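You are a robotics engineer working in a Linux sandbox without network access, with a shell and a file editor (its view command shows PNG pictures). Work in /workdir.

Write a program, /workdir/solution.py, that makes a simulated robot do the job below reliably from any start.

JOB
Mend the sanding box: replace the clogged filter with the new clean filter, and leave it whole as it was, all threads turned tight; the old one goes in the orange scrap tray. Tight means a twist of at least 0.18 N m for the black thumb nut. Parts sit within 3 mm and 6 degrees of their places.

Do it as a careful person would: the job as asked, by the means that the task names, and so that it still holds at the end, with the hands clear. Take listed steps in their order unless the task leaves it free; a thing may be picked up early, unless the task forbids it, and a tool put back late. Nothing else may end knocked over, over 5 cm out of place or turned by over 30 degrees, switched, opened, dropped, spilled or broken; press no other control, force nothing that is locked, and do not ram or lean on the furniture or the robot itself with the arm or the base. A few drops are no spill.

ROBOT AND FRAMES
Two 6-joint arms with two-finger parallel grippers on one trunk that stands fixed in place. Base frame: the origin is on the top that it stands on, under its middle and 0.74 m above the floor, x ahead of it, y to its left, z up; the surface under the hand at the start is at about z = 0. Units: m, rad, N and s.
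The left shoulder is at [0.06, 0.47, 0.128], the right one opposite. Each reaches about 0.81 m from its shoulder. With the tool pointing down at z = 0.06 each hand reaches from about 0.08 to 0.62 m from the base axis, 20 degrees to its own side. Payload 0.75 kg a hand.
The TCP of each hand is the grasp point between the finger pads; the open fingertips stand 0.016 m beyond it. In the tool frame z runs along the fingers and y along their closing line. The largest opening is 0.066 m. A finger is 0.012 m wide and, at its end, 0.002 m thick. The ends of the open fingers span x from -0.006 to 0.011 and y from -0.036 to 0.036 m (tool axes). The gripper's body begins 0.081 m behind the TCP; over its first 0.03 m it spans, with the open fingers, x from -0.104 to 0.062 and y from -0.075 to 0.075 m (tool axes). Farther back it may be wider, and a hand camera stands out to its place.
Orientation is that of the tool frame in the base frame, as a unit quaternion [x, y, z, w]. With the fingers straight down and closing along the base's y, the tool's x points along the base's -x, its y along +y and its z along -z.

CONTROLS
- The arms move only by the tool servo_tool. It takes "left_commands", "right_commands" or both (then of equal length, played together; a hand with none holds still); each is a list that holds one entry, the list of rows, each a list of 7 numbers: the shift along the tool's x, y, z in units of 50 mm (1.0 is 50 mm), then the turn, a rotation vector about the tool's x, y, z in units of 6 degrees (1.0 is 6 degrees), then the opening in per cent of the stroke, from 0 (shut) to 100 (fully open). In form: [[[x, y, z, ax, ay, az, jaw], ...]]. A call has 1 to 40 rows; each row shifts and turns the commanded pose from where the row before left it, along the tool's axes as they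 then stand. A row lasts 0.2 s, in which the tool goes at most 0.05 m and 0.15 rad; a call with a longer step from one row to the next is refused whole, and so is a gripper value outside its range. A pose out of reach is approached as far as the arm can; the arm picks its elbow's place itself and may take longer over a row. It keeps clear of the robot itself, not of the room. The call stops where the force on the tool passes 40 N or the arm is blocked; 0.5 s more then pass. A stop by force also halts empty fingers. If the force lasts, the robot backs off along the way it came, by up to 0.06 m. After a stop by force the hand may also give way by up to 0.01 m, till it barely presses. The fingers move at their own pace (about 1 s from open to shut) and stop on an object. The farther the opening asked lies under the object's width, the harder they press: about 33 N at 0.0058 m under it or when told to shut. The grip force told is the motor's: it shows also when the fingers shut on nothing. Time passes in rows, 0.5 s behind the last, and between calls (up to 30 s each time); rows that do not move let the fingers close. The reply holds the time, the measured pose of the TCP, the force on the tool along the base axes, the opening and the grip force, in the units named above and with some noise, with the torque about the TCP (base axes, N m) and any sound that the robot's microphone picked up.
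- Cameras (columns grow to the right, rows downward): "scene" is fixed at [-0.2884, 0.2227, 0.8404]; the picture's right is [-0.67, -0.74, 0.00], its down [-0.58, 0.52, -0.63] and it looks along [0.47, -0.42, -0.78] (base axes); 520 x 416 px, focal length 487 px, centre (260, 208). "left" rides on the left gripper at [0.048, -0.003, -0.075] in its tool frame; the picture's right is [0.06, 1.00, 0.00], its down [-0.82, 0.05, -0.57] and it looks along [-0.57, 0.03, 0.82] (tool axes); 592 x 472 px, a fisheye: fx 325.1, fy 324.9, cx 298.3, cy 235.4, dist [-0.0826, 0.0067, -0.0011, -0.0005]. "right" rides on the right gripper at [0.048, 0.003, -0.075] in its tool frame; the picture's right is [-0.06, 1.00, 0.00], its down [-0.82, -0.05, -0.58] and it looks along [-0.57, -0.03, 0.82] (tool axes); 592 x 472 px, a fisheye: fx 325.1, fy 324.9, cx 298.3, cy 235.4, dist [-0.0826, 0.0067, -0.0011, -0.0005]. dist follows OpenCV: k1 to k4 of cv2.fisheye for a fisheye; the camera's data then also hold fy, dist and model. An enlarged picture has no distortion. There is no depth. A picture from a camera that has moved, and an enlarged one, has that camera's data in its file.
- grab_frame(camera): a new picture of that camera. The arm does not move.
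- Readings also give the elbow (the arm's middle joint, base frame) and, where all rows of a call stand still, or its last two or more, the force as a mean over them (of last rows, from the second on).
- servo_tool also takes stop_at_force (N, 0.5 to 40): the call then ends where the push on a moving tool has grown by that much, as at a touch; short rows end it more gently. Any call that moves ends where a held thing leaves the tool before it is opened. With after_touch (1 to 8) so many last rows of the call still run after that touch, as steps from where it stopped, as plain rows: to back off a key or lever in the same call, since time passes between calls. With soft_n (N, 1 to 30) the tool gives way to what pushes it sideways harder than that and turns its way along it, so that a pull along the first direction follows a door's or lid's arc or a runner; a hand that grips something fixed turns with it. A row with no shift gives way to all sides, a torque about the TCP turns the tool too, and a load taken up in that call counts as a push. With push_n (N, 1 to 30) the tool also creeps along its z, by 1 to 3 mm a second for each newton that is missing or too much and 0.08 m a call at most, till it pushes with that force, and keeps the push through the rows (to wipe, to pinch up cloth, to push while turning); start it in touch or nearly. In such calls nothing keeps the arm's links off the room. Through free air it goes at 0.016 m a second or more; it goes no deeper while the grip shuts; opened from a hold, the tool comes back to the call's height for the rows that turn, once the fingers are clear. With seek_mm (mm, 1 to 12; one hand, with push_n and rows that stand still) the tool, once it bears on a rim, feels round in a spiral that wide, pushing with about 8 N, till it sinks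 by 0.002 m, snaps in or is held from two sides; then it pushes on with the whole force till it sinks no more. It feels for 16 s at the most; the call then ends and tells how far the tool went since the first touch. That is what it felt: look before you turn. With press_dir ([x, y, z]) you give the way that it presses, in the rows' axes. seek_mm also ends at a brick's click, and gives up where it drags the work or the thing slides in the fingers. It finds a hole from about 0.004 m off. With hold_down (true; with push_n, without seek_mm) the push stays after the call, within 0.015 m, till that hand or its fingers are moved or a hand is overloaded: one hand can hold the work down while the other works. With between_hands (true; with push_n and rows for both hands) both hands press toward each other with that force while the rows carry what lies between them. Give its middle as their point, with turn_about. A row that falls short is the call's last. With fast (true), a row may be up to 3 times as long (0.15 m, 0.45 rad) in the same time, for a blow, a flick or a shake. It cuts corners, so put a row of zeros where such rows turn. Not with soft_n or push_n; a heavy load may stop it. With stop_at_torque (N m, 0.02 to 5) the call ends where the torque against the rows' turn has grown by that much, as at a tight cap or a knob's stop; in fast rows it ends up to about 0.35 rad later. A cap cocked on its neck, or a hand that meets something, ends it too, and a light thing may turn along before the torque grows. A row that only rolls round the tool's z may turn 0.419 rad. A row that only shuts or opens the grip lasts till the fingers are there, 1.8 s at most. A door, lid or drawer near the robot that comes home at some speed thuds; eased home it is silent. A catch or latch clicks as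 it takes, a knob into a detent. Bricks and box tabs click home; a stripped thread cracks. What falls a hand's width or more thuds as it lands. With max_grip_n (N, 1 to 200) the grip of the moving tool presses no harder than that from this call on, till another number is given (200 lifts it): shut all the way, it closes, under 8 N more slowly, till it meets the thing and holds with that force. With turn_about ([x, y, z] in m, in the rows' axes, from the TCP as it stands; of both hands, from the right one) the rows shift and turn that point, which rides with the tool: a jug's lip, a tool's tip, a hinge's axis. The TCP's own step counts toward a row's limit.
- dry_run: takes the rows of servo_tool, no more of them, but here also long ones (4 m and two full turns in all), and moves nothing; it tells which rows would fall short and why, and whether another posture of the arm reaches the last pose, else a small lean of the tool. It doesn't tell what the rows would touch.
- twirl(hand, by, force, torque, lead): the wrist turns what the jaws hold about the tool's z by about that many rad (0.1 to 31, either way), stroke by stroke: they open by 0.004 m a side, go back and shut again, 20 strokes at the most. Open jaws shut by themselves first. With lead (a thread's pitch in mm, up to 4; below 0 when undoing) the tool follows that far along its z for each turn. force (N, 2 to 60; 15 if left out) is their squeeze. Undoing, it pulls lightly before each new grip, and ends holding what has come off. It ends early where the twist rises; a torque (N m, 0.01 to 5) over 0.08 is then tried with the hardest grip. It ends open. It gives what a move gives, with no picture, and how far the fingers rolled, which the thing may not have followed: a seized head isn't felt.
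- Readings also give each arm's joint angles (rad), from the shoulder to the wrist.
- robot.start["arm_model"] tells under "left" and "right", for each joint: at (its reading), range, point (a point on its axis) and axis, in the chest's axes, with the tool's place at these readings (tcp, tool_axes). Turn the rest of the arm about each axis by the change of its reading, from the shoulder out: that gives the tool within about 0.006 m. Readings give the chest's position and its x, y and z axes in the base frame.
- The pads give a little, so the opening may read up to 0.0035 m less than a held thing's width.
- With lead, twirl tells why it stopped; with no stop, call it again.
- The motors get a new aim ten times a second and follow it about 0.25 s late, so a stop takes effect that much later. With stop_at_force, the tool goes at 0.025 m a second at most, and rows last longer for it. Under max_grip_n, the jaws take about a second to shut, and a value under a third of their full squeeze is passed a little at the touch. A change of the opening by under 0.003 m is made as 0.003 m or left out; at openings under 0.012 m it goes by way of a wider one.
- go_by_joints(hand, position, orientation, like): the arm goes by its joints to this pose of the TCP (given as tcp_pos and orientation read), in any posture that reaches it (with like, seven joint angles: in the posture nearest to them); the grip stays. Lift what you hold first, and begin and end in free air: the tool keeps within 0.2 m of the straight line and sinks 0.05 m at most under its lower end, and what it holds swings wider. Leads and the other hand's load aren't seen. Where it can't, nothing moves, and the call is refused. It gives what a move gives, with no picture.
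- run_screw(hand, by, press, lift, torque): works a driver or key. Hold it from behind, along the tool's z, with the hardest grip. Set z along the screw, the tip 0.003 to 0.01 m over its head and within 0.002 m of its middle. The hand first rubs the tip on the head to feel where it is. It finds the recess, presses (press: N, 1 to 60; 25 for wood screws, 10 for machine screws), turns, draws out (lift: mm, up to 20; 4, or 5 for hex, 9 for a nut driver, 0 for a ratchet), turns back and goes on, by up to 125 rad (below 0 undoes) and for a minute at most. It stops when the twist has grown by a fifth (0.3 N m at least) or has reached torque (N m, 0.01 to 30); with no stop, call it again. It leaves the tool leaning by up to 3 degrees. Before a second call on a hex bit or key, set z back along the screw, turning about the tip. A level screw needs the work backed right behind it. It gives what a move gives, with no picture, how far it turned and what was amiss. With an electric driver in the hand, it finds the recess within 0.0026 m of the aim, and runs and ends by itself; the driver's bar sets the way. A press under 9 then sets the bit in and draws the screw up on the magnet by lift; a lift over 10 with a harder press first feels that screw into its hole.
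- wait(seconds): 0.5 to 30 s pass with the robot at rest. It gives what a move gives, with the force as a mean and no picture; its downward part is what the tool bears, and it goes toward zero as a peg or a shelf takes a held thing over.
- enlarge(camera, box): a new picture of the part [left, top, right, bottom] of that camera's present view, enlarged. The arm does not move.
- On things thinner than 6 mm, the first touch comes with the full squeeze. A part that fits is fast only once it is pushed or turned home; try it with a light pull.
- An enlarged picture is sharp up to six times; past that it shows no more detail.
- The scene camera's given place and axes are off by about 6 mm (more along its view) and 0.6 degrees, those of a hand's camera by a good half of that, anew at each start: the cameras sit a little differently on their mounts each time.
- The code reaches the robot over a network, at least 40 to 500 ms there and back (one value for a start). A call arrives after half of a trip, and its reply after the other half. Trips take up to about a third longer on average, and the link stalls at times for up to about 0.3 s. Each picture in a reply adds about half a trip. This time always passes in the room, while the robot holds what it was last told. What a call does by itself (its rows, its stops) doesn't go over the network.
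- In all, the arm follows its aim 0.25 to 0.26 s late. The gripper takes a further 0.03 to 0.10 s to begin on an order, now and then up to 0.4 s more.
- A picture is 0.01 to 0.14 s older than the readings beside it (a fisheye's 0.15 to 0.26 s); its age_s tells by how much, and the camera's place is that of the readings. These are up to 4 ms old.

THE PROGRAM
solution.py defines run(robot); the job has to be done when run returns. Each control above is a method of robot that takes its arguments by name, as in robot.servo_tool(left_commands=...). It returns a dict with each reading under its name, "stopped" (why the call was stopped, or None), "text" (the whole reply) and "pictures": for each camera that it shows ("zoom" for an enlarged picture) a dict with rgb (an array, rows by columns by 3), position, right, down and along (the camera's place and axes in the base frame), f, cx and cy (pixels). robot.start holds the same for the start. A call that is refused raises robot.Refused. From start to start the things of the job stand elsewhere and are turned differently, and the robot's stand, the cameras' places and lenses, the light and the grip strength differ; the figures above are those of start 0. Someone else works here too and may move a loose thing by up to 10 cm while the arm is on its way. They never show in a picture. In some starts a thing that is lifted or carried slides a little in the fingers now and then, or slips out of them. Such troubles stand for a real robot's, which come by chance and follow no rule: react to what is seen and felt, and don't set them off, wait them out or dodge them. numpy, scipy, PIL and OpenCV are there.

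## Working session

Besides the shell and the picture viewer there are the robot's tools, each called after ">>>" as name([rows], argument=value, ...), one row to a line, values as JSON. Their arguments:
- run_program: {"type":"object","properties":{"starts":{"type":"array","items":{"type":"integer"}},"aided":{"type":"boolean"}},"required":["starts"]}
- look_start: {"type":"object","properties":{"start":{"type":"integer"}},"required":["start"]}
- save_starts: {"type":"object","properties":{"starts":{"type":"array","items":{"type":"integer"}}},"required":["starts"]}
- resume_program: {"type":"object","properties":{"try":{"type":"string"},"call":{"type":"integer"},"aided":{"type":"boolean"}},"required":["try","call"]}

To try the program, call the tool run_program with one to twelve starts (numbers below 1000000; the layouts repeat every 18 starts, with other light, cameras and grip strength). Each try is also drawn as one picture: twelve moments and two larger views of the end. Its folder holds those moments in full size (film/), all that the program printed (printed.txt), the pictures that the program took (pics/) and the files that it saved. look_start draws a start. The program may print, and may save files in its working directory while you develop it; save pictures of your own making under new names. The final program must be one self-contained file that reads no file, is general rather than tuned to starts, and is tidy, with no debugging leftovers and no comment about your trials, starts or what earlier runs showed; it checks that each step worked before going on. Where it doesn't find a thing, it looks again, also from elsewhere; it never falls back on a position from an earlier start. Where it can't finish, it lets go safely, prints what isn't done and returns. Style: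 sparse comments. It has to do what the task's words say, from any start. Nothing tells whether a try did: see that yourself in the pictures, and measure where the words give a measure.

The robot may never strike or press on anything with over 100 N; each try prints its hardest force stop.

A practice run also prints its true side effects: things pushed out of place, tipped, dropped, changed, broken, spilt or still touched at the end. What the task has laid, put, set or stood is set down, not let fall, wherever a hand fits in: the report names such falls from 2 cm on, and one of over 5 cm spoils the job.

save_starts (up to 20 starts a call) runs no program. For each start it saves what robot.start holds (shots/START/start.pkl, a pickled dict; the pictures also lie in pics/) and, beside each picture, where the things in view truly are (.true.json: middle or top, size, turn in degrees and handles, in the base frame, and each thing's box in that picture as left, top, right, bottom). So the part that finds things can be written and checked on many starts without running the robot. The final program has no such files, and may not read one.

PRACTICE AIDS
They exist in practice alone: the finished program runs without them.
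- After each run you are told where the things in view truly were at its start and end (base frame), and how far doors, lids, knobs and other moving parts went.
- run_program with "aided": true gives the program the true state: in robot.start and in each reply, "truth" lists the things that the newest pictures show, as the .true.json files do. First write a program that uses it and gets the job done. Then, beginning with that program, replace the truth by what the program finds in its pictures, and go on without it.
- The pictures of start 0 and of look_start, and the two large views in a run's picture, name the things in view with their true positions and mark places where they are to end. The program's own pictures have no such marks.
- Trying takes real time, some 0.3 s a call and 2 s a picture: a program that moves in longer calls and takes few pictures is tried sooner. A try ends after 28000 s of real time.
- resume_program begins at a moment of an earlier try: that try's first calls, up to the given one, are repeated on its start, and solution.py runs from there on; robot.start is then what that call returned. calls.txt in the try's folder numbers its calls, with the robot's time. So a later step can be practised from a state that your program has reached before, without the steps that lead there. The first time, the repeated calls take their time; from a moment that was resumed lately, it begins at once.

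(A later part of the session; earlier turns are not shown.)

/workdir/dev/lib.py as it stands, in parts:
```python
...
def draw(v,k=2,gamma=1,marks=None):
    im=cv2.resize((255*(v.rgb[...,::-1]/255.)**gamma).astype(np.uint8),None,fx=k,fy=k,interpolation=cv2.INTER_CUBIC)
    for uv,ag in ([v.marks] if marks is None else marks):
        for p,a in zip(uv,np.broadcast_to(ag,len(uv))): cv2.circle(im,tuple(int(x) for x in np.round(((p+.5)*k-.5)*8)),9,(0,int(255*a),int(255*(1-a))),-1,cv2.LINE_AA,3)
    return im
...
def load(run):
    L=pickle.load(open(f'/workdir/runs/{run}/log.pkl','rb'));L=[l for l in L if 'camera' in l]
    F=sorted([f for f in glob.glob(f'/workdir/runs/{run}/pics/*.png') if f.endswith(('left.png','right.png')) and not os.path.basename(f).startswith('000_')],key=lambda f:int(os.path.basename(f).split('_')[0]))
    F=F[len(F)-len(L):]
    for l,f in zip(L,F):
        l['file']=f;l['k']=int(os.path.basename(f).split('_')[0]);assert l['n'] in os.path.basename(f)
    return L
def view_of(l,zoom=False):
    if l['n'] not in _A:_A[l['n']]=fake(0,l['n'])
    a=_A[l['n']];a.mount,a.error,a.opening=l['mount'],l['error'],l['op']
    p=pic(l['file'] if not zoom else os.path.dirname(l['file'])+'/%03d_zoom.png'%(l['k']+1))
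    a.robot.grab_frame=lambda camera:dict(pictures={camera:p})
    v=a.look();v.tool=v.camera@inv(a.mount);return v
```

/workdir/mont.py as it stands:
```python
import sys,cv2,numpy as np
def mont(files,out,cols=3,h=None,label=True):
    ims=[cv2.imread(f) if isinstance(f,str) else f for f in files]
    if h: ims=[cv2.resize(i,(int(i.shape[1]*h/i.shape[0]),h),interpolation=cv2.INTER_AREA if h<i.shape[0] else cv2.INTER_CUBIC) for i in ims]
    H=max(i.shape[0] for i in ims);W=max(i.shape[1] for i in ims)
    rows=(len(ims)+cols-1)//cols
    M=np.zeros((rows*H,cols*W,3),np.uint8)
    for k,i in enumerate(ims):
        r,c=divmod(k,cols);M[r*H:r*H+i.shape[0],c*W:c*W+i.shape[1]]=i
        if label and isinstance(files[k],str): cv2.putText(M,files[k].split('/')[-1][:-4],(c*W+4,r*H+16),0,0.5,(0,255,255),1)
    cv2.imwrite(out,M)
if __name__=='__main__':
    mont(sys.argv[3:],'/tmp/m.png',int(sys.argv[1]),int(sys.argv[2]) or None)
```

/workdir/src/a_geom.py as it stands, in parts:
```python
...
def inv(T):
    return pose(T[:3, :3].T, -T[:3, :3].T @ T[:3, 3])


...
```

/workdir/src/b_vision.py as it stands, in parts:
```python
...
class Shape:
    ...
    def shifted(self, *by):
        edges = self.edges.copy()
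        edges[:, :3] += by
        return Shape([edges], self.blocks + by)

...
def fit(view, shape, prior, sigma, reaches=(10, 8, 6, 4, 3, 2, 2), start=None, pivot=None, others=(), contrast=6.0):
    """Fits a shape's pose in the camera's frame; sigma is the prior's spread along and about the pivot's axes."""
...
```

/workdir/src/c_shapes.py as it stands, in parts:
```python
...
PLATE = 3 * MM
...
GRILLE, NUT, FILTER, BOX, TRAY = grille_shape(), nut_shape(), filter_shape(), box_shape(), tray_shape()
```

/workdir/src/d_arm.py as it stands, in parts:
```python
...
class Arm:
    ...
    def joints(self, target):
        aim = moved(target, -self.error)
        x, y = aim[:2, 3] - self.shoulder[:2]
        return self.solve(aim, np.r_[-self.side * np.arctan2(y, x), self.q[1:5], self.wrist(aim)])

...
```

View /workdir/runs/014_start27/film.png

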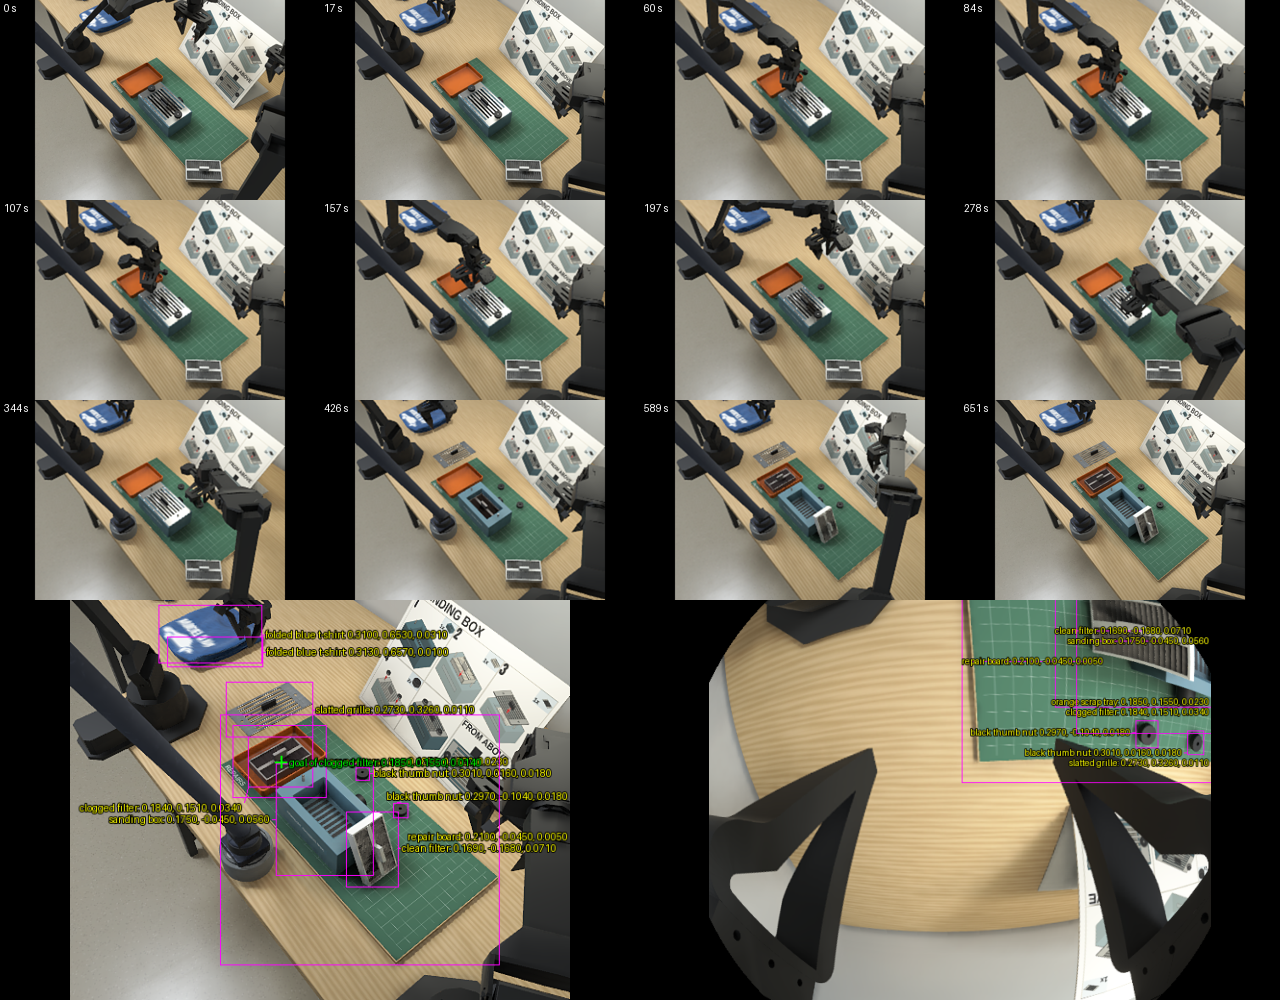

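```bash
cd /workdir; awk '$1>=420 && $1<=440' runs/014_start31/trace.txt | cut -c1-170; grep -h 'lowered clean' runs/01[34]_start*/notes.txt | cut -c1-120; awk '/===== taking off the grille/,/===== putting/' runs/014_start26/notes.txt | cut -c1-110 | grep -v 'sees box' | head -5;  grep -n -e MISHAP -e ===== runs/014_start26/notes.txt
cat > /tmp/a.py <<'E'
exec(open('/workdir/dev/lib.py').read())
ims=[]
for run,call in (('014_start32',86),('014_start32',649),('014_start35',537)):
    l=[l for l in load(run) if l['call']==call][0];v=view_of(l)
    f=fit(v,GRILLE.shifted(0,0,PLATE),inv(v.camera)@l['found'],[.005]*3+[.03]*3,(3,2,2));print(f.share)
    cv2.imwrite(f'/tmp/x{len(ims)}.png',draw(v,2,.7)[:760,150:1050]);ims.append(f'/tmp/x{len(ims)}.png')
os.system('python3 mont.py 3 560 '+' '.join(ims))
E
python3 /tmp/a.py
```

```text
420 621.6 r step [155.2   8.9 107.6] miss [-0.36  0.37  6.94  0.43 -0.03 -0.08] lead [ -2.  27.  14.   2. -12.  -4.] F [0.8 1.2 1.3] op 6.7
421 623.3 r step [155.7   8.7 105.3] miss [ 0.14  0.17  6.14  0.59 -0.03 -0.08] lead [-0. 28.  8. -4. -6. -3.] F [-0.4  2.6  1.5] op 6.7
422 624.8 r step [155.1   9.  103.8] miss [-0.46  0.47  6.14  0.43 -0.19  0.08] lead [-0. 26. 12. -0. -9. -3.] F [-0.1 -3.1  0. ] op 6.7
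423 626.3 r step [155.6   9.1 104.5] miss [ 0.04  0.57  8.34  0.43 -0.03 -0.08] lead [ -1.  27.  18.   2. -17.  -4.] F [-0.2 -0.6  0.1] op 6.7
424 628.2 r step [155.9   9.3 103.2] miss [ 0.34  0.77  8.54  0.51 -0.11 -0.08] lead [ -1.  28.  18.  -2. -16.  -4.] F [ 0.4  0.2 -0.1] op 6.7
425 630.1 r step [155.8   8.7 100.4] miss [ 0.24  0.17  7.24  0.59 -0.03 -0.08] lead [ 0. 29. 10. -3. -9. -2.] F [0.3 1.9 0.7] op 6.7
426 631.8 r step [155.7   9.  100.1] miss [ 0.14  0.47  8.44  0.67  0.05 -0.08] lead [  3.  30.  13.  -6. -11.  -1.] F [0.4 2.1 1.1] op 6.7
427 633.7 r step [155.6   8.7  96.8] miss [ 0.04  0.17  6.64  0.27 -0.03 -0.08] lead [  2.  25.  15.  -3. -15.  -3.] F [-0.9 -0.9  0.3] op 6.7
428 635.5 r step [155.7   9.6  95. ] miss [ 0.14  1.07  6.34  0.59 -0.03 -0.08] lead [ 1. 26. 13. -3. -8. -3.] F [-0.1  0.2  0.9] op 6.7
429 637.0 r step [155.    9.3  92.7] miss [-0.56  0.77  5.54  0.67 -0.11 -0.08] lead [-0. 28.  7. -3. -2. -5.] F [-0.3  1.6  1.9] op 6.7
430 638.5 r step [155.1   8.5  92.1] miss [-0.46 -0.03  6.44  0.43 -0.03 -0.08] lead [-2. 28.  9. -3. -9. -4.] F [0.4 2.6 1.9] op 6.7
431 640.0 r step [155.6   8.5  90.7] miss [ 0.04 -0.03  6.54  0.51  0.05 -0.08] lead [ 0. 29.  9. -5. -8. -2.] F [0.2 2.6 0.8] op 6.7
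432 641.7 r step [155.9   8.7  89.9] miss [0.34 0.17 7.24 0.51 0.05 0.08] lead [  3.  29.  12.  -5. -11.   2.] F [-0.4 -3.5 -0.7] op 6.7
433 643.4 r step [155.5   9.4  90.1] miss [-0.06  0.87  8.94  0.67  0.05 -0.08] lead [  2.  30.  15.  -6. -13.   2.] F [-0.9  0.1  2.4] op 6.7
434 645.3 r step [155.6   9.3  86.9] miss [ 0.04  0.77  7.24  0.35 -0.11 -0.08] lead [  1.  26.  17.  -2. -15.  -1.] F [ 0.3 -1.3  0.4] op 6.7
435 647.0 r step [155.1   9.   85.8] miss [-0.46  0.47  7.64  0.43 -0.03 -0.08] lead [ -2.  28.  14.   2. -14.  -4.] F [0.5 1.7 0.3] op 6.7
436 648.7 r step [155.3   9.5  84.8] miss [-0.26  0.97  8.14  0.59 -0.03 -0.24] lead [ -2.  29.  15.  -4. -12.  -7.] F [-0.1  0.5  3.8] op 6.7
437 651.2 r step [155.1   9.5  98.1] miss [-0.2  -0.    3.3  -0.25  0.08  0.16] lead [ -1. -17.  -7.  -2.   2.   4.] F [ 0.3 -1.8 -3.4] op 6.7
438 652.5 r step [155.4   9.2 104.1] miss [ 0.1  -0.3  -0.7   0.16  0.    0.  ] lead [ -0. -17.  -7.  -3.   2.   2.] F [-0.4 -1.2 -2.8] op 6.7
439 654.0 r step [155.5   9.3 116.1] miss [ 0.2  -0.2   1.3   0.16  0.   -0.16] lead [  0. -17.  -7.  -4.   2.   2.] F [-0.1 -2.5 -3.2] op 6.7
440 655.5 r step [155.8  10.5 159.5] miss [ 0.3   1.2  -0.5   0.4  -0.08  0.17] lead [  0. -17.  -7.  -2.   2.   5.] F [ 0.2  0.1 -2.8] op 6.7
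389 537 r lowered clean filter [ 0.17  0.83  0.84  0.76 -0.06  0.05] aim -5.0 [ 0.5 -3.9 14.9] [([0.16, -0.044, 0.062], 
392 537 r lowered clean filter [ 0.38  0.5   1.54  0.23 -0.   -0.21] aim -0.5 [ 0.  -1.2 16.4] [([0.16, -0.046, 0.062], 
368 493 r lowered clean filter [ 0.74  0.77  2.21  0.22 -0.13 -0.09] aim -0.5 [-0.2 -0.7 13.2] [([0.16, -0.044, 0.062], 
383 619 r lowered clean filter [ 0.1   0.13  1.09  0.09  0.02 -0.05] aim -0.5 [-1.2 -0.9 11.9] [([0.161, -0.045, 0.062],
378 524 r lowered clean filter [ 0.04  1.13  2.82  0.47  0.   -0.17] aim 2.5 [0.5 3.2 5.6] [([0.161, -0.044, 0.062], -90
401 634 r lowered clean filter [-0.94  0.54  1.55 -0.01 -0.01 -0.21] aim -2.0 [ 1.4  4.2 12.1] [([0.16, 0.005, 0.062], 9
397 542 r lowered clean filter [ 0.39 -0.03  2.01  0.28  0.09  0.09] aim -0.5 [ 0.   1.7 11.5] [([0.161, -0.045, 0.062],
420 564 r lowered clean filter [-0.29  0.95  3.86  0.68 -0.18 -0.07] aim -0.5 [ 0.4  2.  13.9] [([0.161, -0.044, 0.062],
455 611 r lowered clean filter [-0.38  0.69  4.47  0.3   0.01  0.18] aim 1.0 [-0.6  4.5 12.8] [([0.16, -0.046, 0.062], -
386 619 r lowered clean filter [ 0.14  0.08  0.96  0.16 -0.12  0.16] aim -2.0 [-0.8 -1.3 10.9] [([0.16, -0.044, 0.062], 
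431 582 r lowered clean filter [-0.08 -0.11  2.42  0.34  0.05 -0.37] aim 2.5 [1.1 3.5 8.4] [([0.16, -0.045, 0.062], 90.0
455 676 r lowered clean filter [ 0.25  0.38 -0.85  0.21 -0.04  0.21] aim -3.0 [-1.2 -2.4 19.4] [([0.19, -0.206, 0.03], -
528 772 r lowered clean filter [-0.22  0.46  1.47  0.48 -0.01  0.06] aim -0.5 [ 0.1  3.3 11.3] [([0.16, 0.005, 0.062], -
522 701 r lowered clean filter [ 0.01  0.36  1.24  0.37 -0.08 -0.01] aim -2.0 [ 0.   0.  11.8] [([0.16, -0.044, 0.062], 
409 559 r lowered clean filter [-0.02  0.32  2.16  0.27 -0.11  0.08] aim -0.5 [ 0.1  0.4 14.8] [([0.161, -0.044, 0.062],
234 329 ===== taking off the grille
239 336 l sees grille 0.73 573 [156.91 -39.45  83.97] -89.81 tilt 0.3 err [ 0.41 -3.19 -1.1 ]
242 340 l sees grille 0.8 389 [158.17 -40.26  83.74] -89.83 tilt 0.27 err [ 0.41 -3.19 -1.1 ]
244 342 l sees grille 0.78 346 [158.73 -40.01  83.45] -89.32 tilt 0.31 err [ 0.41 -3.19 -1.1 ]
246 344 l sees grille 0.77 323 [158.84 -39.93  83.2 ] -89.12 tilt 0.3 err [ 0.41 -3.19 -1.1 ]
4:11 15 ===== finding the clean filter
7:18 34 ===== taking off the left nut
35:119 178 ===== taking off the right nut
64:234 329 ===== taking off the grille
72:250 350 MISHAP the grille slipped out of the fingers
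81:274 383 MISHAP the grille slipped out of the fingers
92:323 451 ===== putting the clogged filter in the tray
107:384 527 ===== fitting the clean filter
125:467 626 ===== fitting the grille
141:524 695 ===== fitting and tightening the left nut
188:652 884 ===== fitting and tightening the right nut
194:663 894 MISHAP lost sight of the right nut
0.47500762788663187
0.43900335286951586
0.49241975794565507
```

View /tmp/m.png

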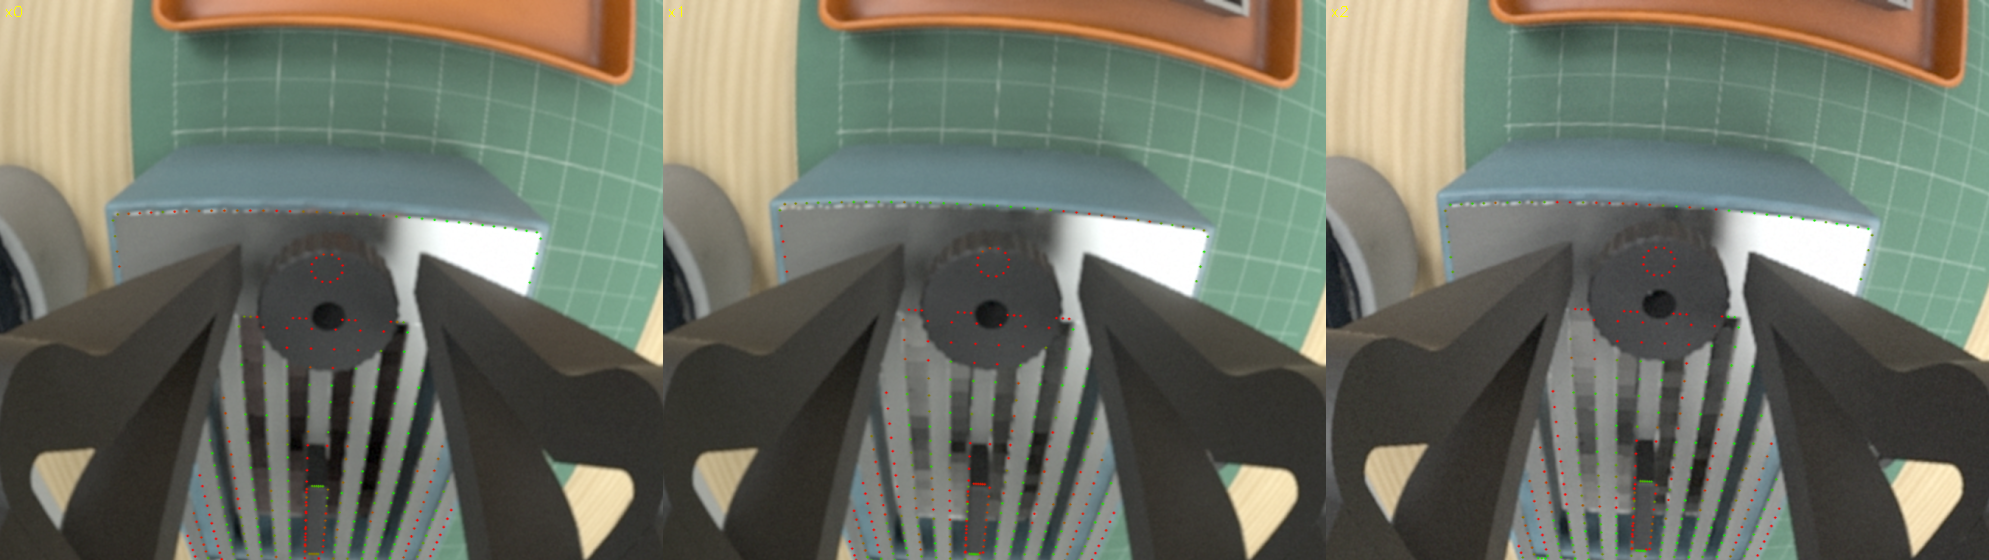

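```bash
cd /workdir; cat > /tmp/a.py <<'E'
import pickle,glob,numpy as np
np.set_printoptions(precision=0,suppress=True,linewidth=200)
for d in sorted(glob.glob('runs/014_start*')):
    J=pickle.load(open(d+'/joints.pkl','rb'));s=d[-7:]
    for n in ('left','right'):
        out=[]
        for j in (0,1,2,3,4):
            for sg in (1,-1):
                for small in (1,0):
                    if j not in(1,2) and not small: continue
                    v=[(e['lead']+e['way']-e['went'])[j]*1e3 for e in J if e['n']==n and abs(e['F'][2])<5 and e['went'][j]*sg>1.5e-3 and e['way'][j]*sg>0 and (abs(e['way'][j])<.03)==small]
                    out.append('%4.0f(%1.0f)'%(np.median(v),np.subtract(*np.percentile(v,[84,16]))/2) if len(v)>4 else '   -   ')
            out.append('|')
        print(s,n[0],''.join(out))
E
python3 /tmp/a.py
```

```text
start19 l    1(2)  -2(3)|  16(4)  14(6) -17(4) -15(11)|   6(4)   9(6)  -6(4) -10(8)|   1(3)  -1(3)|   2(5)  -1(4)|
start19 r    1(2)  -1(2)|  17(3)  12(6) -18(3) -10(6)|   7(4)  10(6)  -6(4)  -9(9)|   1(3)  -1(3)|   2(4)  -4(4)|
start22 l    1(2)  -2(2)|  18(4)  12(8) -18(4) -14(7)|   5(4)   6(6)  -5(4)  -6(7)|   1(3)  -1(3)|   1(3)  -0(4)|
start22 r    1(4)  -2(2)|  15(5)  14(7) -15(5) -15(7)|   5(3)   8(4)  -5(4)  -9(6)|   1(2)  -1(3)|   2(4)  -1(2)|
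start24 l    1(3)  -1(2)|  16(3)  12(8) -16(5) -14(10)|   6(4)   7(8)  -6(5)  -9(8)|   1(3)  -1(3)|   1(5)  -2(4)|
start24 r    0(3)  -1(3)|  15(3)  14(8) -16(4) -11(11)|   5(5)  11(7)  -5(4)  -7(7)|   0(4)  -0(2)|   1(5)   1(4)|
start26 l    1(2)  -1(2)|  16(3)  13(7) -16(4) -15(7)|   6(4)   9(8)  -7(5) -11(8)|   1(3)  -0(3)|   1(5)  -2(4)|
start26 r    1(4)  -1(4)|  18(5)  15(4) -17(4) -15(5)|   6(3)  11(5)  -8(4)  -9(6)|   1(2)  -1(3)|   2(5)  -2(3)|
start27 l    1(3)  -1(2)|  17(3)  14(6) -17(4) -11(4)|   3(4)   8(5)  -5(5)  -8(5)|   1(3)  -1(4)|   1(6)  -1(4)|
start27 r    0(3)   0(3)|  16(10)  12(3) -16(5) -11(8)|   6(3)   8(5)  -6(3)  -7(5)|  -0(4)  -1(4)|   2(2)   1(4)|
start28 l    1(2)  -1(2)|  17(4)  13(6) -17(5) -12(7)|   4(3)   5(6)  -5(5)  -8(7)|   1(2)  -1(3)|   2(5)  -2(3)|
start28 r    1(2)  -1(3)|  17(3)  12(6) -17(4) -14(8)|   4(3)   7(7)  -6(3)  -7(4)|   1(3)  -0(2)|   2(3)  -1(4)|
start29 l    0(3)  -1(2)|  16(3)  15(5) -18(4) -12(6)|   6(3)  10(6)  -6(5) -10(6)|   1(4)  -1(3)|   1(3)  -2(3)|
start29 r    0(2)  -1(3)|  16(3)   6(8) -16(4) -14(7)|   6(2)  10(4)  -6(4)  -8(4)|   1(3)  -0(2)|   1(4)  -2(4)|
start30 l    1(2)  -1(3)|  17(5)  14(7) -19(5) -13(6)|   6(4)   8(6)  -6(5)  -9(7)|   0(4)   0(3)|   2(4)  -3(4)|
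start30 r    0(3)  -1(3)|  18(3)  13(4) -17(3) -14(8)|   5(3)   8(6)  -7(3) -12(7)|  -0(4)  -1(3)|   2(3)  -1(3)|
start31 l    0(2)  -0(2)|  17(5)  16(6) -17(5) -13(5)|   6(3)   5(9)  -6(4)  -9(5)|   1(3)  -1(3)|   1(4)  -1(4)|
start31 r    0(3)  -1(3)|  17(7)  14(6) -16(4) -11(9)|   7(5)   8(8)  -7(5)  -8(10)|   0(3)  -1(3)|   2(5)  -2(6)|
start32 l    2(2)  -2(3)|  18(3)  16(8) -17(4) -18(8)|   6(4)   7(9)  -7(5)  -9(6)|  -0(3)  -0(2)|   1(4)  -1(4)|
start32 r    1(3)  -2(2)|  19(2)  14(7) -17(3) -14(4)|   6(2)   8(4)  -6(3)  -7(5)|   1(5)  -1(3)|   2(4)  -1(2)|
start33 l    0(2)  -1(2)|  16(4)  18(7) -16(4) -15(5)|   5(3)   9(7)  -5(4)  -7(8)|   1(3)  -1(3)|   2(4)  -1(5)|
start33 r    1(2)  -1(1)|  16(3)  14(7) -17(4) -12(3)|   7(2)   8(4)  -6(3)  -9(5)|   1(3)  -1(2)|   4(3)  -5(4)|
start35 l    1(3)  -1(3)|  16(4)  15(7) -16(4) -14(6)|   6(5)  11(7)  -6(4) -12(10)|   1(3)  -1(3)|   2(4)  -1(4)|
start35 r    1(2)  -1(2)|  15(4)  13(5) -16(4) -12(7)|   6(4)   9(8)  -8(4)  -8(7)|   1(2)  -1(2)|   3(4)  -2(4)|
```

```bash
cd /workdir; awk '$1>=392 && $1<=419' runs/014_start31/trace.txt | cut -c1-170
```

```text
392 579.1 r step [  63.9 -196.7   83.7] miss [ 0.2   0.1  -0.55 -0.18 -0.2   0.21] lead [ -5. -17.  -7.  -2.   2.  -2.] F [-0.1 -0.2 -3. ] op 6.7
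393 580.6 r step [  64.1 -196.    96.1] miss [0.4  0.8  0.6  0.26 0.17 0.13] lead [ -2. -17.  -7.   2.   2.  -2.] F [ 0.9 -0.1 -2.9] op 6.7
394 582.4 r step [  63.6 -195.1  159. ] miss [-0.5   0.9  -1.   -0.02 -0.11 -0.  ] lead [ -4. -17.  -7.   2.   2.  -2.] F [ 1.   0.1 -3.2] op 6.7
395 585.7 r step [154.9   9.4 152.7] miss [-0.54  0.54 -7.3  -1.05  0.45  0.31] lead [-2. 17. -7.  2.  2.  2.] F [ 0.4 -5.2 -2.1] op 6.7
397 588.3 r step [155.   10.2 131. ] miss [-0.56  1.67 -2.16  0.11 -0.04 -0.41] lead [ -3. -17.   7.   2.  -2.  -6.] F [ 1.1  6.3 -0.3] op 6.7
398 589.2 r step [155.4  10.  131. ] miss [-0.16  1.47  1.84  0.1  -0.03  0.08] lead [ -5. -20.  10.   2.  -7.  -2.] F [1.2 5.3 0. ] op 6.7
399 590.2 r step [155.5   6.5 128. ] miss [-0.06 -2.03 -1.16 -0.39  0.12  0.07] lead [ -2. -17.   7.   1.  -2.   1.] F [ 1.2  6.5 -1. ] op 6.7
400 591.7 r step [156.3   7.9 127.6] miss [ 0.74 -0.63 -1.56  0.1  -0.2   0.08] lead [  2.  20. -10.  -2.  -2.   2.] F [-0.1 -4.8 -1.4] op 6.7
401 592.6 r step [155.3   8.  128.2] miss [-0.26 -0.53 -0.96  0.02  0.05  0.07] lead [ 1. 21. -7.  2.  2.  4.] F [-0.7 -3.7 -3.2] op 6.7
402 593.5 r step [155.4   8.6 130.6] miss [-0.16  0.07  2.94  0.1  -0.03  0.08] lead [ 1. 20. -1. -2. -4.  3.] F [-1.  -4.6 -1.8] op 6.7
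403 594.9 r step [155.6   9.3 130.7] miss [ 0.04  0.77  4.54  0.26 -0.03  0.08] lead [  0.  20.  17.  -2. -11.   2.] F [0.1 2.2 0.9] op 6.7
404 596.4 r step [155.4   8.4 129.6] miss [-0.16 -0.13  4.94  0.1  -0.03  0.08] lead [  0.  22.  16.  -1. -14.   3.] F [-0.8 -0.4  1.4] op 6.7
405 597.9 r step [155.4   8.7 128.4] miss [-0.16  0.17  5.24  0.26 -0.03  0.08] lead [ -0.  23.  15.  -2. -12.   2.] F [1.  1.8 1.3] op 6.7
406 599.4 r step [155.3   8.  125.9] miss [-0.26 -0.53  4.24  0.1  -0.04 -0.09] lead [ -1.  23.  11.  -1. -11.  -0.] F [1.2 1.4 2.2] op 6.7
407 600.9 r step [155.5   8.3 124.9] miss [-0.06 -0.23  4.74  0.27 -0.03 -0.  ] lead [-1. 24. 11. -2. -9. -2.] F [0.7 1.3 1.5] op 6.7
408 602.5 r step [155.7   8.4 123.5] miss [ 0.14 -0.13  4.84  0.35  0.05 -0.  ] lead [ 1. 25. 10. -4. -8. -0.] F [-0.1  1.6  1.5] op 6.7
409 604.0 r step [155.6   8.6 123. ] miss [ 0.04  0.07  5.84  0.35 -0.11 -0.  ] lead [  1.  25.  13.  -2. -11.   1.] F [-0.3  0.   0.6] op 6.7
410 605.6 r step [155.3   7.9 120.7] miss [-0.26 -0.63  5.04  0.27 -0.03 -0.08] lead [ 1. 26.  9.  2. -9. -4.] F [ 0.7 -0.3  0.2] op 6.7
411 607.1 r step [155.    7.9 120.7] miss [-0.56 -0.63  6.54  0.27 -0.03 -0.08] lead [  0.  27.  12.   2. -13.  -5.] F [ 0.3 -1.1  0.5] op 6.7
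412 608.9 r step [155.2   8.4 119.8] miss [-0.36 -0.13  7.14  0.35  0.05 -0.08] lead [ -1.  27.  15.  -0. -15.  -3.] F [0.5 3.1 1.8] op 6.7
413 610.6 r step [156.    8.7 117.3] miss [ 0.44  0.17  6.14  0.27 -0.03 -0.08] lead [ -0.  24.  16.  -3. -14.  -3.] F [-0.8 -1.5  0.6] op 6.7
414 612.4 r step [155.8   8.5 114.1] miss [ 0.24 -0.03  4.44  0.43 -0.19 -0.08] lead [ 1. 26.  7.  0. -4. -4.] F [0.  0.3 0.8] op 6.7
415 613.9 r step [155.4   8.8 114.8] miss [-0.16  0.27  6.64  0.43 -0.03 -0.08] lead [  1.  26.  14.   2. -12.  -4.] F [-0.1  1.4  0.3] op 6.7
416 615.6 r step [155.2   8.6 111.9] miss [-0.36  0.07  5.24  0.43 -0.03 -0.08] lead [ 1. 26.  9. -3. -7. -4.] F [-0.2 -1.9  0.4] op 6.7
417 617.1 r step [155.1   8.7 110.5] miss [-0.46  0.17  5.34  0.43 -0.03 -0.08] lead [-0. 26. 10. -3. -7. -4.] F [-1.3 -1.2 -0.6] op 6.7
418 618.6 r step [155.4   8.7 110. ] miss [-0.16  0.17  6.34  0.51  0.05 -0.08] lead [-1. 27. 11. -5. -9. -3.] F [0.1 2.2 2.1] op 6.7
419 620.1 r step [155.4   8.6 107.9] miss [-0.16  0.07  5.74  0.43 -0.19 -0.08] lead [ 0. 27. 10. -0. -8. -5.] F [-0.3 -1.7  0.3] op 6.7
```

```bash
cd /workdir && ls && wc -l src/*.py && cat mk.sh && cat src/a_geom.py && cat src/b_vision.py
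```

```text
__pycache__
dev
mk.sh
mont.py
pics
runs
shots
solution.py
src
start0
  102 src/a_geom.py
  203 src/b_vision.py
   78 src/c_shapes.py
  183 src/d_arm.py
  549 src/e_job.py
   45 src/z_dev.py
 1160 total
#!/bin/bash
cd /workdir; cat src/a_geom.py src/b_vision.py src/c_shapes.py src/d_arm.py "$@" src/z_dev.py > solution.py; python3 -m py_compile solution.py
"""Replaces the filter of the sanding box.

Each hand camera is calibrated on its own fingers. Edge models of the parts, fitted to its pictures, give
the tool's true pose, and the arm is then brought to its aim joint by joint, through the joints' friction.
"""
from contextlib import suppress
from itertools import combinations

import cv2
import numpy as np
from scipy.spatial.transform import Rotation

MM = 1e-3
DEG = np.pi / 180


class Trouble(Exception):
    """The job cannot go on."""


class Mishap(Trouble):
    """A step went wrong and may be tried again."""


# ---------------------------------------------------------------- poses

def pose(R=None, p=(0, 0, 0)):
    T = np.eye(4)
    if R is not None:
        T[:3, :3] = R
    T[:3, 3] = p
    return T


def squared(T):
    return pose(Rotation.from_matrix(T[:3, :3]).as_matrix(), T[:3, 3])


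def shift(x=0.0, y=0.0, z=0.0):
    return pose(p=(x, y, z))


def inv(T):
    return pose(T[:3, :3].T, -T[:3, :3].T @ T[:3, 3])


def apply(T, P):
    return np.asarray(P) @ T[:3, :3].T + T[:3, 3]


def turn(v):
    return Rotation.from_rotvec(v).as_matrix()


def turn_of(R):
    return Rotation.from_matrix(R).as_rotvec()


def from_vector(v):
    return pose(turn(v[3:]), v[:3])


def to_vector(T):
    return np.r_[T[:3, 3], turn_of(T[:3, :3])]


def gap(A, B):
    """Shift and turn from A to B, both in the base axes."""
    return np.r_[B[:3, 3] - A[:3, 3], turn_of(B[:3, :3] @ A[:3, :3].T)]


def moved(T, d):
    return pose(turn(d[3:]) @ T[:3, :3], T[:3, 3] + d[:3])


def level(p, yaw):
    return pose(turn([0, 0, yaw]), p)


def downward(p, yaw):
    """A tool pose with the fingers straight down and the camera looking along yaw."""
    return pose(turn([0, 0, yaw]) @ np.diag([-1.0, 1, -1]), p)


def yaw_of(T):
    return np.arctan2(T[1, 0] - T[0, 1], T[0, 0] + T[1, 1])


def heading(tool):
    return np.arctan2(-tool[1, 0], -tool[0, 0])


def tilt_of(T):
    return np.arccos(min(1.0, abs(T[2, 2])))


def wrap(a, period=2 * np.pi):
    return (a + period / 2) % period - period / 2


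norm = np.linalg.norm


# ---------------------------------------------------------------- pictures and edge fitting

class View:
    def __init__(self, picture):
        self.rgb = picture['rgb']
        self.h, self.w = self.rgb.shape[:2]
        self.f = np.array([picture['f'], picture.get('fy', picture['f'])])
        self.c = np.array([picture['cx'], picture['cy']], float)
        self.dist = picture['dist'] if picture.get('model') == 'fisheye' else None
        axes = np.array([picture['right'], picture['down'], picture['along']]).T
        self.camera = squared(pose(axes, picture['position']))
        self.smooth = cv2.GaussianBlur(self.rgb.astype(np.float32), (0, 0), 0.7)
        self.free = np.zeros((self.h, self.w), np.uint8)
        self.free[4:-4, 4:-4] = 1
        if self.dist is not None:
            rows, cols = np.ogrid[:self.h, :self.w]
            self.free[np.hypot(cols - self.c[0], rows - self.c[1]) > 305] = 0

    def bend(self, t):
        k, s = self.dist, t * t
        return 1 + s * (k[0] + s * (k[1] + s * (k[2] + s * k[3])))

    def project(self, P):
        if self.dist is None:
            return P[..., :2] / np.maximum(P[..., 2:], MM) * self.f + self.c
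        r = np.hypot(P[..., 0], P[..., 1]) + 1e-9
        t = np.minimum(np.arctan2(r, P[..., 2]), 1.5)
        return P[..., :2] * (t * self.bend(t) / r)[..., None] * self.f + self.c

    def sample(self, uv, image=None):
        uv = uv.astype(np.float32)
        return cv2.remap(self.smooth if image is None else image, uv[..., 0], uv[..., 1], cv2.INTER_LINEAR,
                         borderMode=cv2.BORDER_REPLICATE)

    def shows(self, uv):
        ij = np.clip(uv, 0, [self.w - 1, self.h - 1]).astype(int)
        return self.free[ij[..., 1], ij[..., 0]] > 0

    def from_above(self, centre, half, res):
        """The level plane through centre as a picture whose columns run along x and rows along y."""
        steps = np.arange(-round(half / res), round(half / res) + 1) * res
        X, Y = np.meshgrid(steps, steps)
        uv = self.project(apply(inv(self.camera), np.stack([X, Y, 0 * X], -1) + centre))
        return self.sample(uv), self.shows(uv)


class Shape:
    """Edge samples (place, direction, inner side, 1 if brighter inside, -1 if darker, 0 if unknown) and blocks."""

    def __init__(self, edges, blocks=()):
        self.edges = np.vstack(edges)
        self.blocks = np.array(blocks).reshape(-1, 2, 3)

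    def __add__(self, other):
        return Shape([self.edges, other.edges], np.vstack([self.blocks, other.blocks]))

    def shifted(self, *by):
        edges = self.edges.copy()
        edges[:, :3] += by
        return Shape([edges], self.blocks + by)

    def unsigned(self):
        return Shape([np.c_[self.edges[:, :9], np.zeros(len(self.edges))]], self.blocks)


def line(a, b, inward, sign=0, step=3.0, trim=1.5):
    a, b = np.array(a, float), np.array(b, float)
    length = norm(b - a)
    d = (b - a) / length
    along = np.linspace(trim, length - trim, max(2, round(length / step)))
    return np.array([[*((a + t * d) * MM), *d, *inward, sign] for t in along])


def rectangle(x, y, z, sign=0, step=3.0, trim=2.0):
    return np.vstack([line((-x, s * y, z), (x, s * y, z), (0, -s, 0), sign, step, trim) for s in (1, -1)]
                     + [line((s * x, -y, z), (s * x, y, z), (-s, 0, 0), sign, step, trim) for s in (1, -1)])


def circle(centre, radius, sign, count):
    a = (np.arange(count) + 0.5) * 2 * np.pi / count
    u = np.c_[np.cos(a), np.sin(a), 0 * a]
    return np.c_[(np.array(centre) + radius * u) * MM, -u[:, 1], u[:, 0], 0 * a, -u, np.full(count, sign)]


def block(x0, x1, y0, y1, z0, z1):
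    return np.array([[x0, y0, z0], [x1, y1, z1]]) * MM


def hidden(P, eye, blocks, margin):
    if len(blocks) == 0:
        return np.zeros(len(P), bool)
    d = eye - P
    d = np.where(np.abs(d) < 1e-9, 1e-9, d)[:, None]
    a, b = (blocks[:, 0] - margin - P[:, None]) / d, (blocks[:, 1] + margin - P[:, None]) / d
    enter, leave = np.minimum(a, b).max(2), np.maximum(a, b).min(2)
    return ((leave > np.maximum(enter, 0) + 0.004) & (enter < 1)).any(1)


def visible_edges(view, shape, T, others):
    """The samples in sight with the shape at T in the camera's frame, their pixels and their inward normals."""
    E = shape.edges
    P = apply(T, E[:, :3])
    uv = view.project(P)
    ok = view.shows(uv) & (P[:, 2] > 0.01) & ~hidden(E[:, :3], inv(T)[:3, 3], shape.blocks, -0.2 * MM)
    for other, U in others:
        ok &= ~hidden(apply(inv(U), P), inv(U)[:3, 3], other.blocks, 1.5 * MM)
    E, P, uv = E[ok], P[ok], uv[ok]
    t = view.project(P + E[:, 3:6] @ T[:3, :3].T * 1e-4) - uv
    n = np.c_[-t[:, 1], t[:, 0]] / (norm(t, axis=1)[:, None] + 1e-12)
    inner = view.project(P + E[:, 6:9] @ T[:3, :3].T * 1e-4) - uv
    return E, P, uv, n * np.where((n * inner).sum(1) < 0, -1, 1)[:, None]


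def nearest_edges(view, uv, n, sign, reach):
    s = np.arange(-reach - 1, reach + 1.01, 0.5)
    across = uv[:, None] + n[:, None] * s[None, :, None]
    along = np.c_[-n[:, 1], n[:, 0]][:, None]
    profile = sum(view.sample(across + along * k) for k in (-1.2, 0, 1.2)) / 3
    g, s = profile[:, 2:] - profile[:, :-2], s[1:-1]
    m = np.where(sign[:, None] == 0, np.sqrt((g ** 2).mean(2)), np.maximum(g.mean(2) * sign[:, None], 0))
    peak = (m[:, 1:-1] >= m[:, :-2]) & (m[:, 1:-1] > m[:, 2:])
    k = (peak * np.sqrt(m[:, 1:-1]) * np.exp(-0.5 * (s[1:-1] / reach) ** 2)).argmax(1) + 1
    i = np.arange(len(m))
    a, b, c, found = m[i, k - 1], m[i, k], m[i, k + 1], peak[i, k - 1]
    return s[k] + 0.25 * (a - c) / np.minimum(a - 2 * b + c, -1e-6) * found, b * found


class Fit:
    def __init__(self, T, share=0.0, count=0):
        self.T, self.share, self.count = T, share, count
        self.merit = share * share * count


def fit(view, shape, prior, sigma, reaches=(10, 8, 6, 4, 3, 2, 2), start=None, pivot=None, others=(), contrast=6.0):
    """Fits a shape's pose in the camera's frame; sigma is the prior's spread along and about the pivot's axes."""
    pivot = prior if pivot is None else pivot
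    back, sigma = inv(pivot), np.asarray(sigma, float)
    T = prior if start is None else start
    for reach in reaches:
        E, P, uv, n = visible_edges(view, shape, T, others)
        if len(E) < 10:
            return Fit(T)
        off, strength = nearest_edges(view, uv, n, E[:, 9], reach)
        trust = strength ** 2 / (strength ** 2 + contrast ** 2)
        g = np.stack([((view.project(P + d * 1e-5) - uv) * n).sum(1) / 1e-5 for d in pivot[:3, :3].T], 1)
        J = np.c_[g, np.cross(apply(back, P), g)]
        x, dx = to_vector(back @ T @ inv(prior) @ pivot), np.zeros(6)
        for width in (reach / 2, reach / 3, reach / 5):
            w = trust / (1 + ((off - J @ dx) / width) ** 2) ** 1.5 / max(1, reach / 2) ** 2
            dx = np.linalg.solve(J.T @ (J * w[:, None]) + np.diag(sigma ** -2), J.T @ (w * off) - x / sigma ** 2)
        T = pivot @ from_vector(dx) @ back @ T
    agree = trust * np.exp(-(off - J @ dx) ** 2)
    view.marks = (uv, agree)  #dev
    return Fit(squared(T), agree.mean(), len(E))


def candidates(view, shape, centre, radius, yaws, heights=(0.0,), count=8, res=1.25 * MM):
    """Level poses within radius of centre at which the shape's top edges match the picture best."""
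    E = shape.edges[(np.abs(shape.edges[:, 2]) < 4 * MM) & (np.abs(shape.edges[:, 5]) < 0.1)]
    half = round(norm(E[:, :2], axis=1).max() / res) + 1
    stencils = []
    for yaw in yaws:
        R = turn([0, 0, yaw])[:2, :2]
        ij, n = np.round(E[:, :2] @ R.T / res).astype(int) + half, E[:, 6:8] @ R.T
        doubled = np.c_[n[:, 0] ** 2 - n[:, 1] ** 2, 2 * n[:, 0] * n[:, 1]]
        stencil = np.zeros((2 * half + 1, 2 * half + 1, 4), np.float32)
        np.add.at(stencil, (ij[:, 1], ij[:, 0]), np.c_[n * E[:, 9:], doubled * (E[:, 9:] == 0)])
        stencils.append(stencil)
    peaks = []
    for dz in heights:
        middle = np.asarray(centre) + [0, 0, dz]
        image, shown = view.from_above(middle, radius + half * res, res)
        gx, gy = (cv2.Sobel(image, cv2.CV_32F, *d) / 8 for d in ((1, 0), (0, 1)))
        lx, ly = gx.mean(2), gy.mean(2)
        size, power = np.hypot(lx, ly) + 5, (gx ** 2 + gy ** 2).mean(2) + 16
        field = np.dstack([lx / size, ly / size, (gx ** 2 - gy ** 2).mean(2) / power, 2 * (gx * gy).mean(2) / power])
        field = cv2.GaussianBlur((field * shown[..., None]).astype(np.float32), (0, 0), 1.0)
        for yaw, stencil in zip(yaws, stencils):
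            score = cv2.matchTemplate(field, stencil, cv2.TM_CCORR)
            rows, cols = np.nonzero(score >= cv2.dilate(score, np.ones((7, 7), np.uint8)))
            for k in np.argsort(-score[rows, cols])[:4]:
                xy = (np.array([cols[k], rows[k]]) - score.shape[0] // 2) * res
                peaks.append((score[rows[k], cols[k]], middle + [*xy, 0], yaw))
    best = []
    for _, p, yaw in sorted(peaks, key=lambda peak: -peak[0]):
        if all(norm(p - q) > 6 * MM or abs(wrap(yaw - a, np.pi)) > 8 * DEG for q, a in best):
            best.append((p, yaw))
            if len(best) == count:
                break
    return [level(p, yaw) for p, yaw in best]


def search(view, shape, centre, radius, yaws, heights=(0.0,), lean=0.06, **options):
    sigma = [0.01, 0.01, 0.01 if len(heights) > 1 else 0.002, lean, lean, 0.1 if len(yaws) > 1 else 0.002]
    fits = [fit(view, shape, inv(view.camera) @ T, sigma, (8, 6, 6, 4, 4, 3, 2, 2), **options)
            for T in candidates(view, shape, centre, radius, yaws, heights)]
    return [f for f in fits if f.count > 0.4 * len(shape.edges)
            and abs((view.camera @ f.T)[2, 3] - centre[2]) < 18 * MM]


def best_of(fits):
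    return max(fits, key=lambda f: f.merit, default=Fit(None))
```

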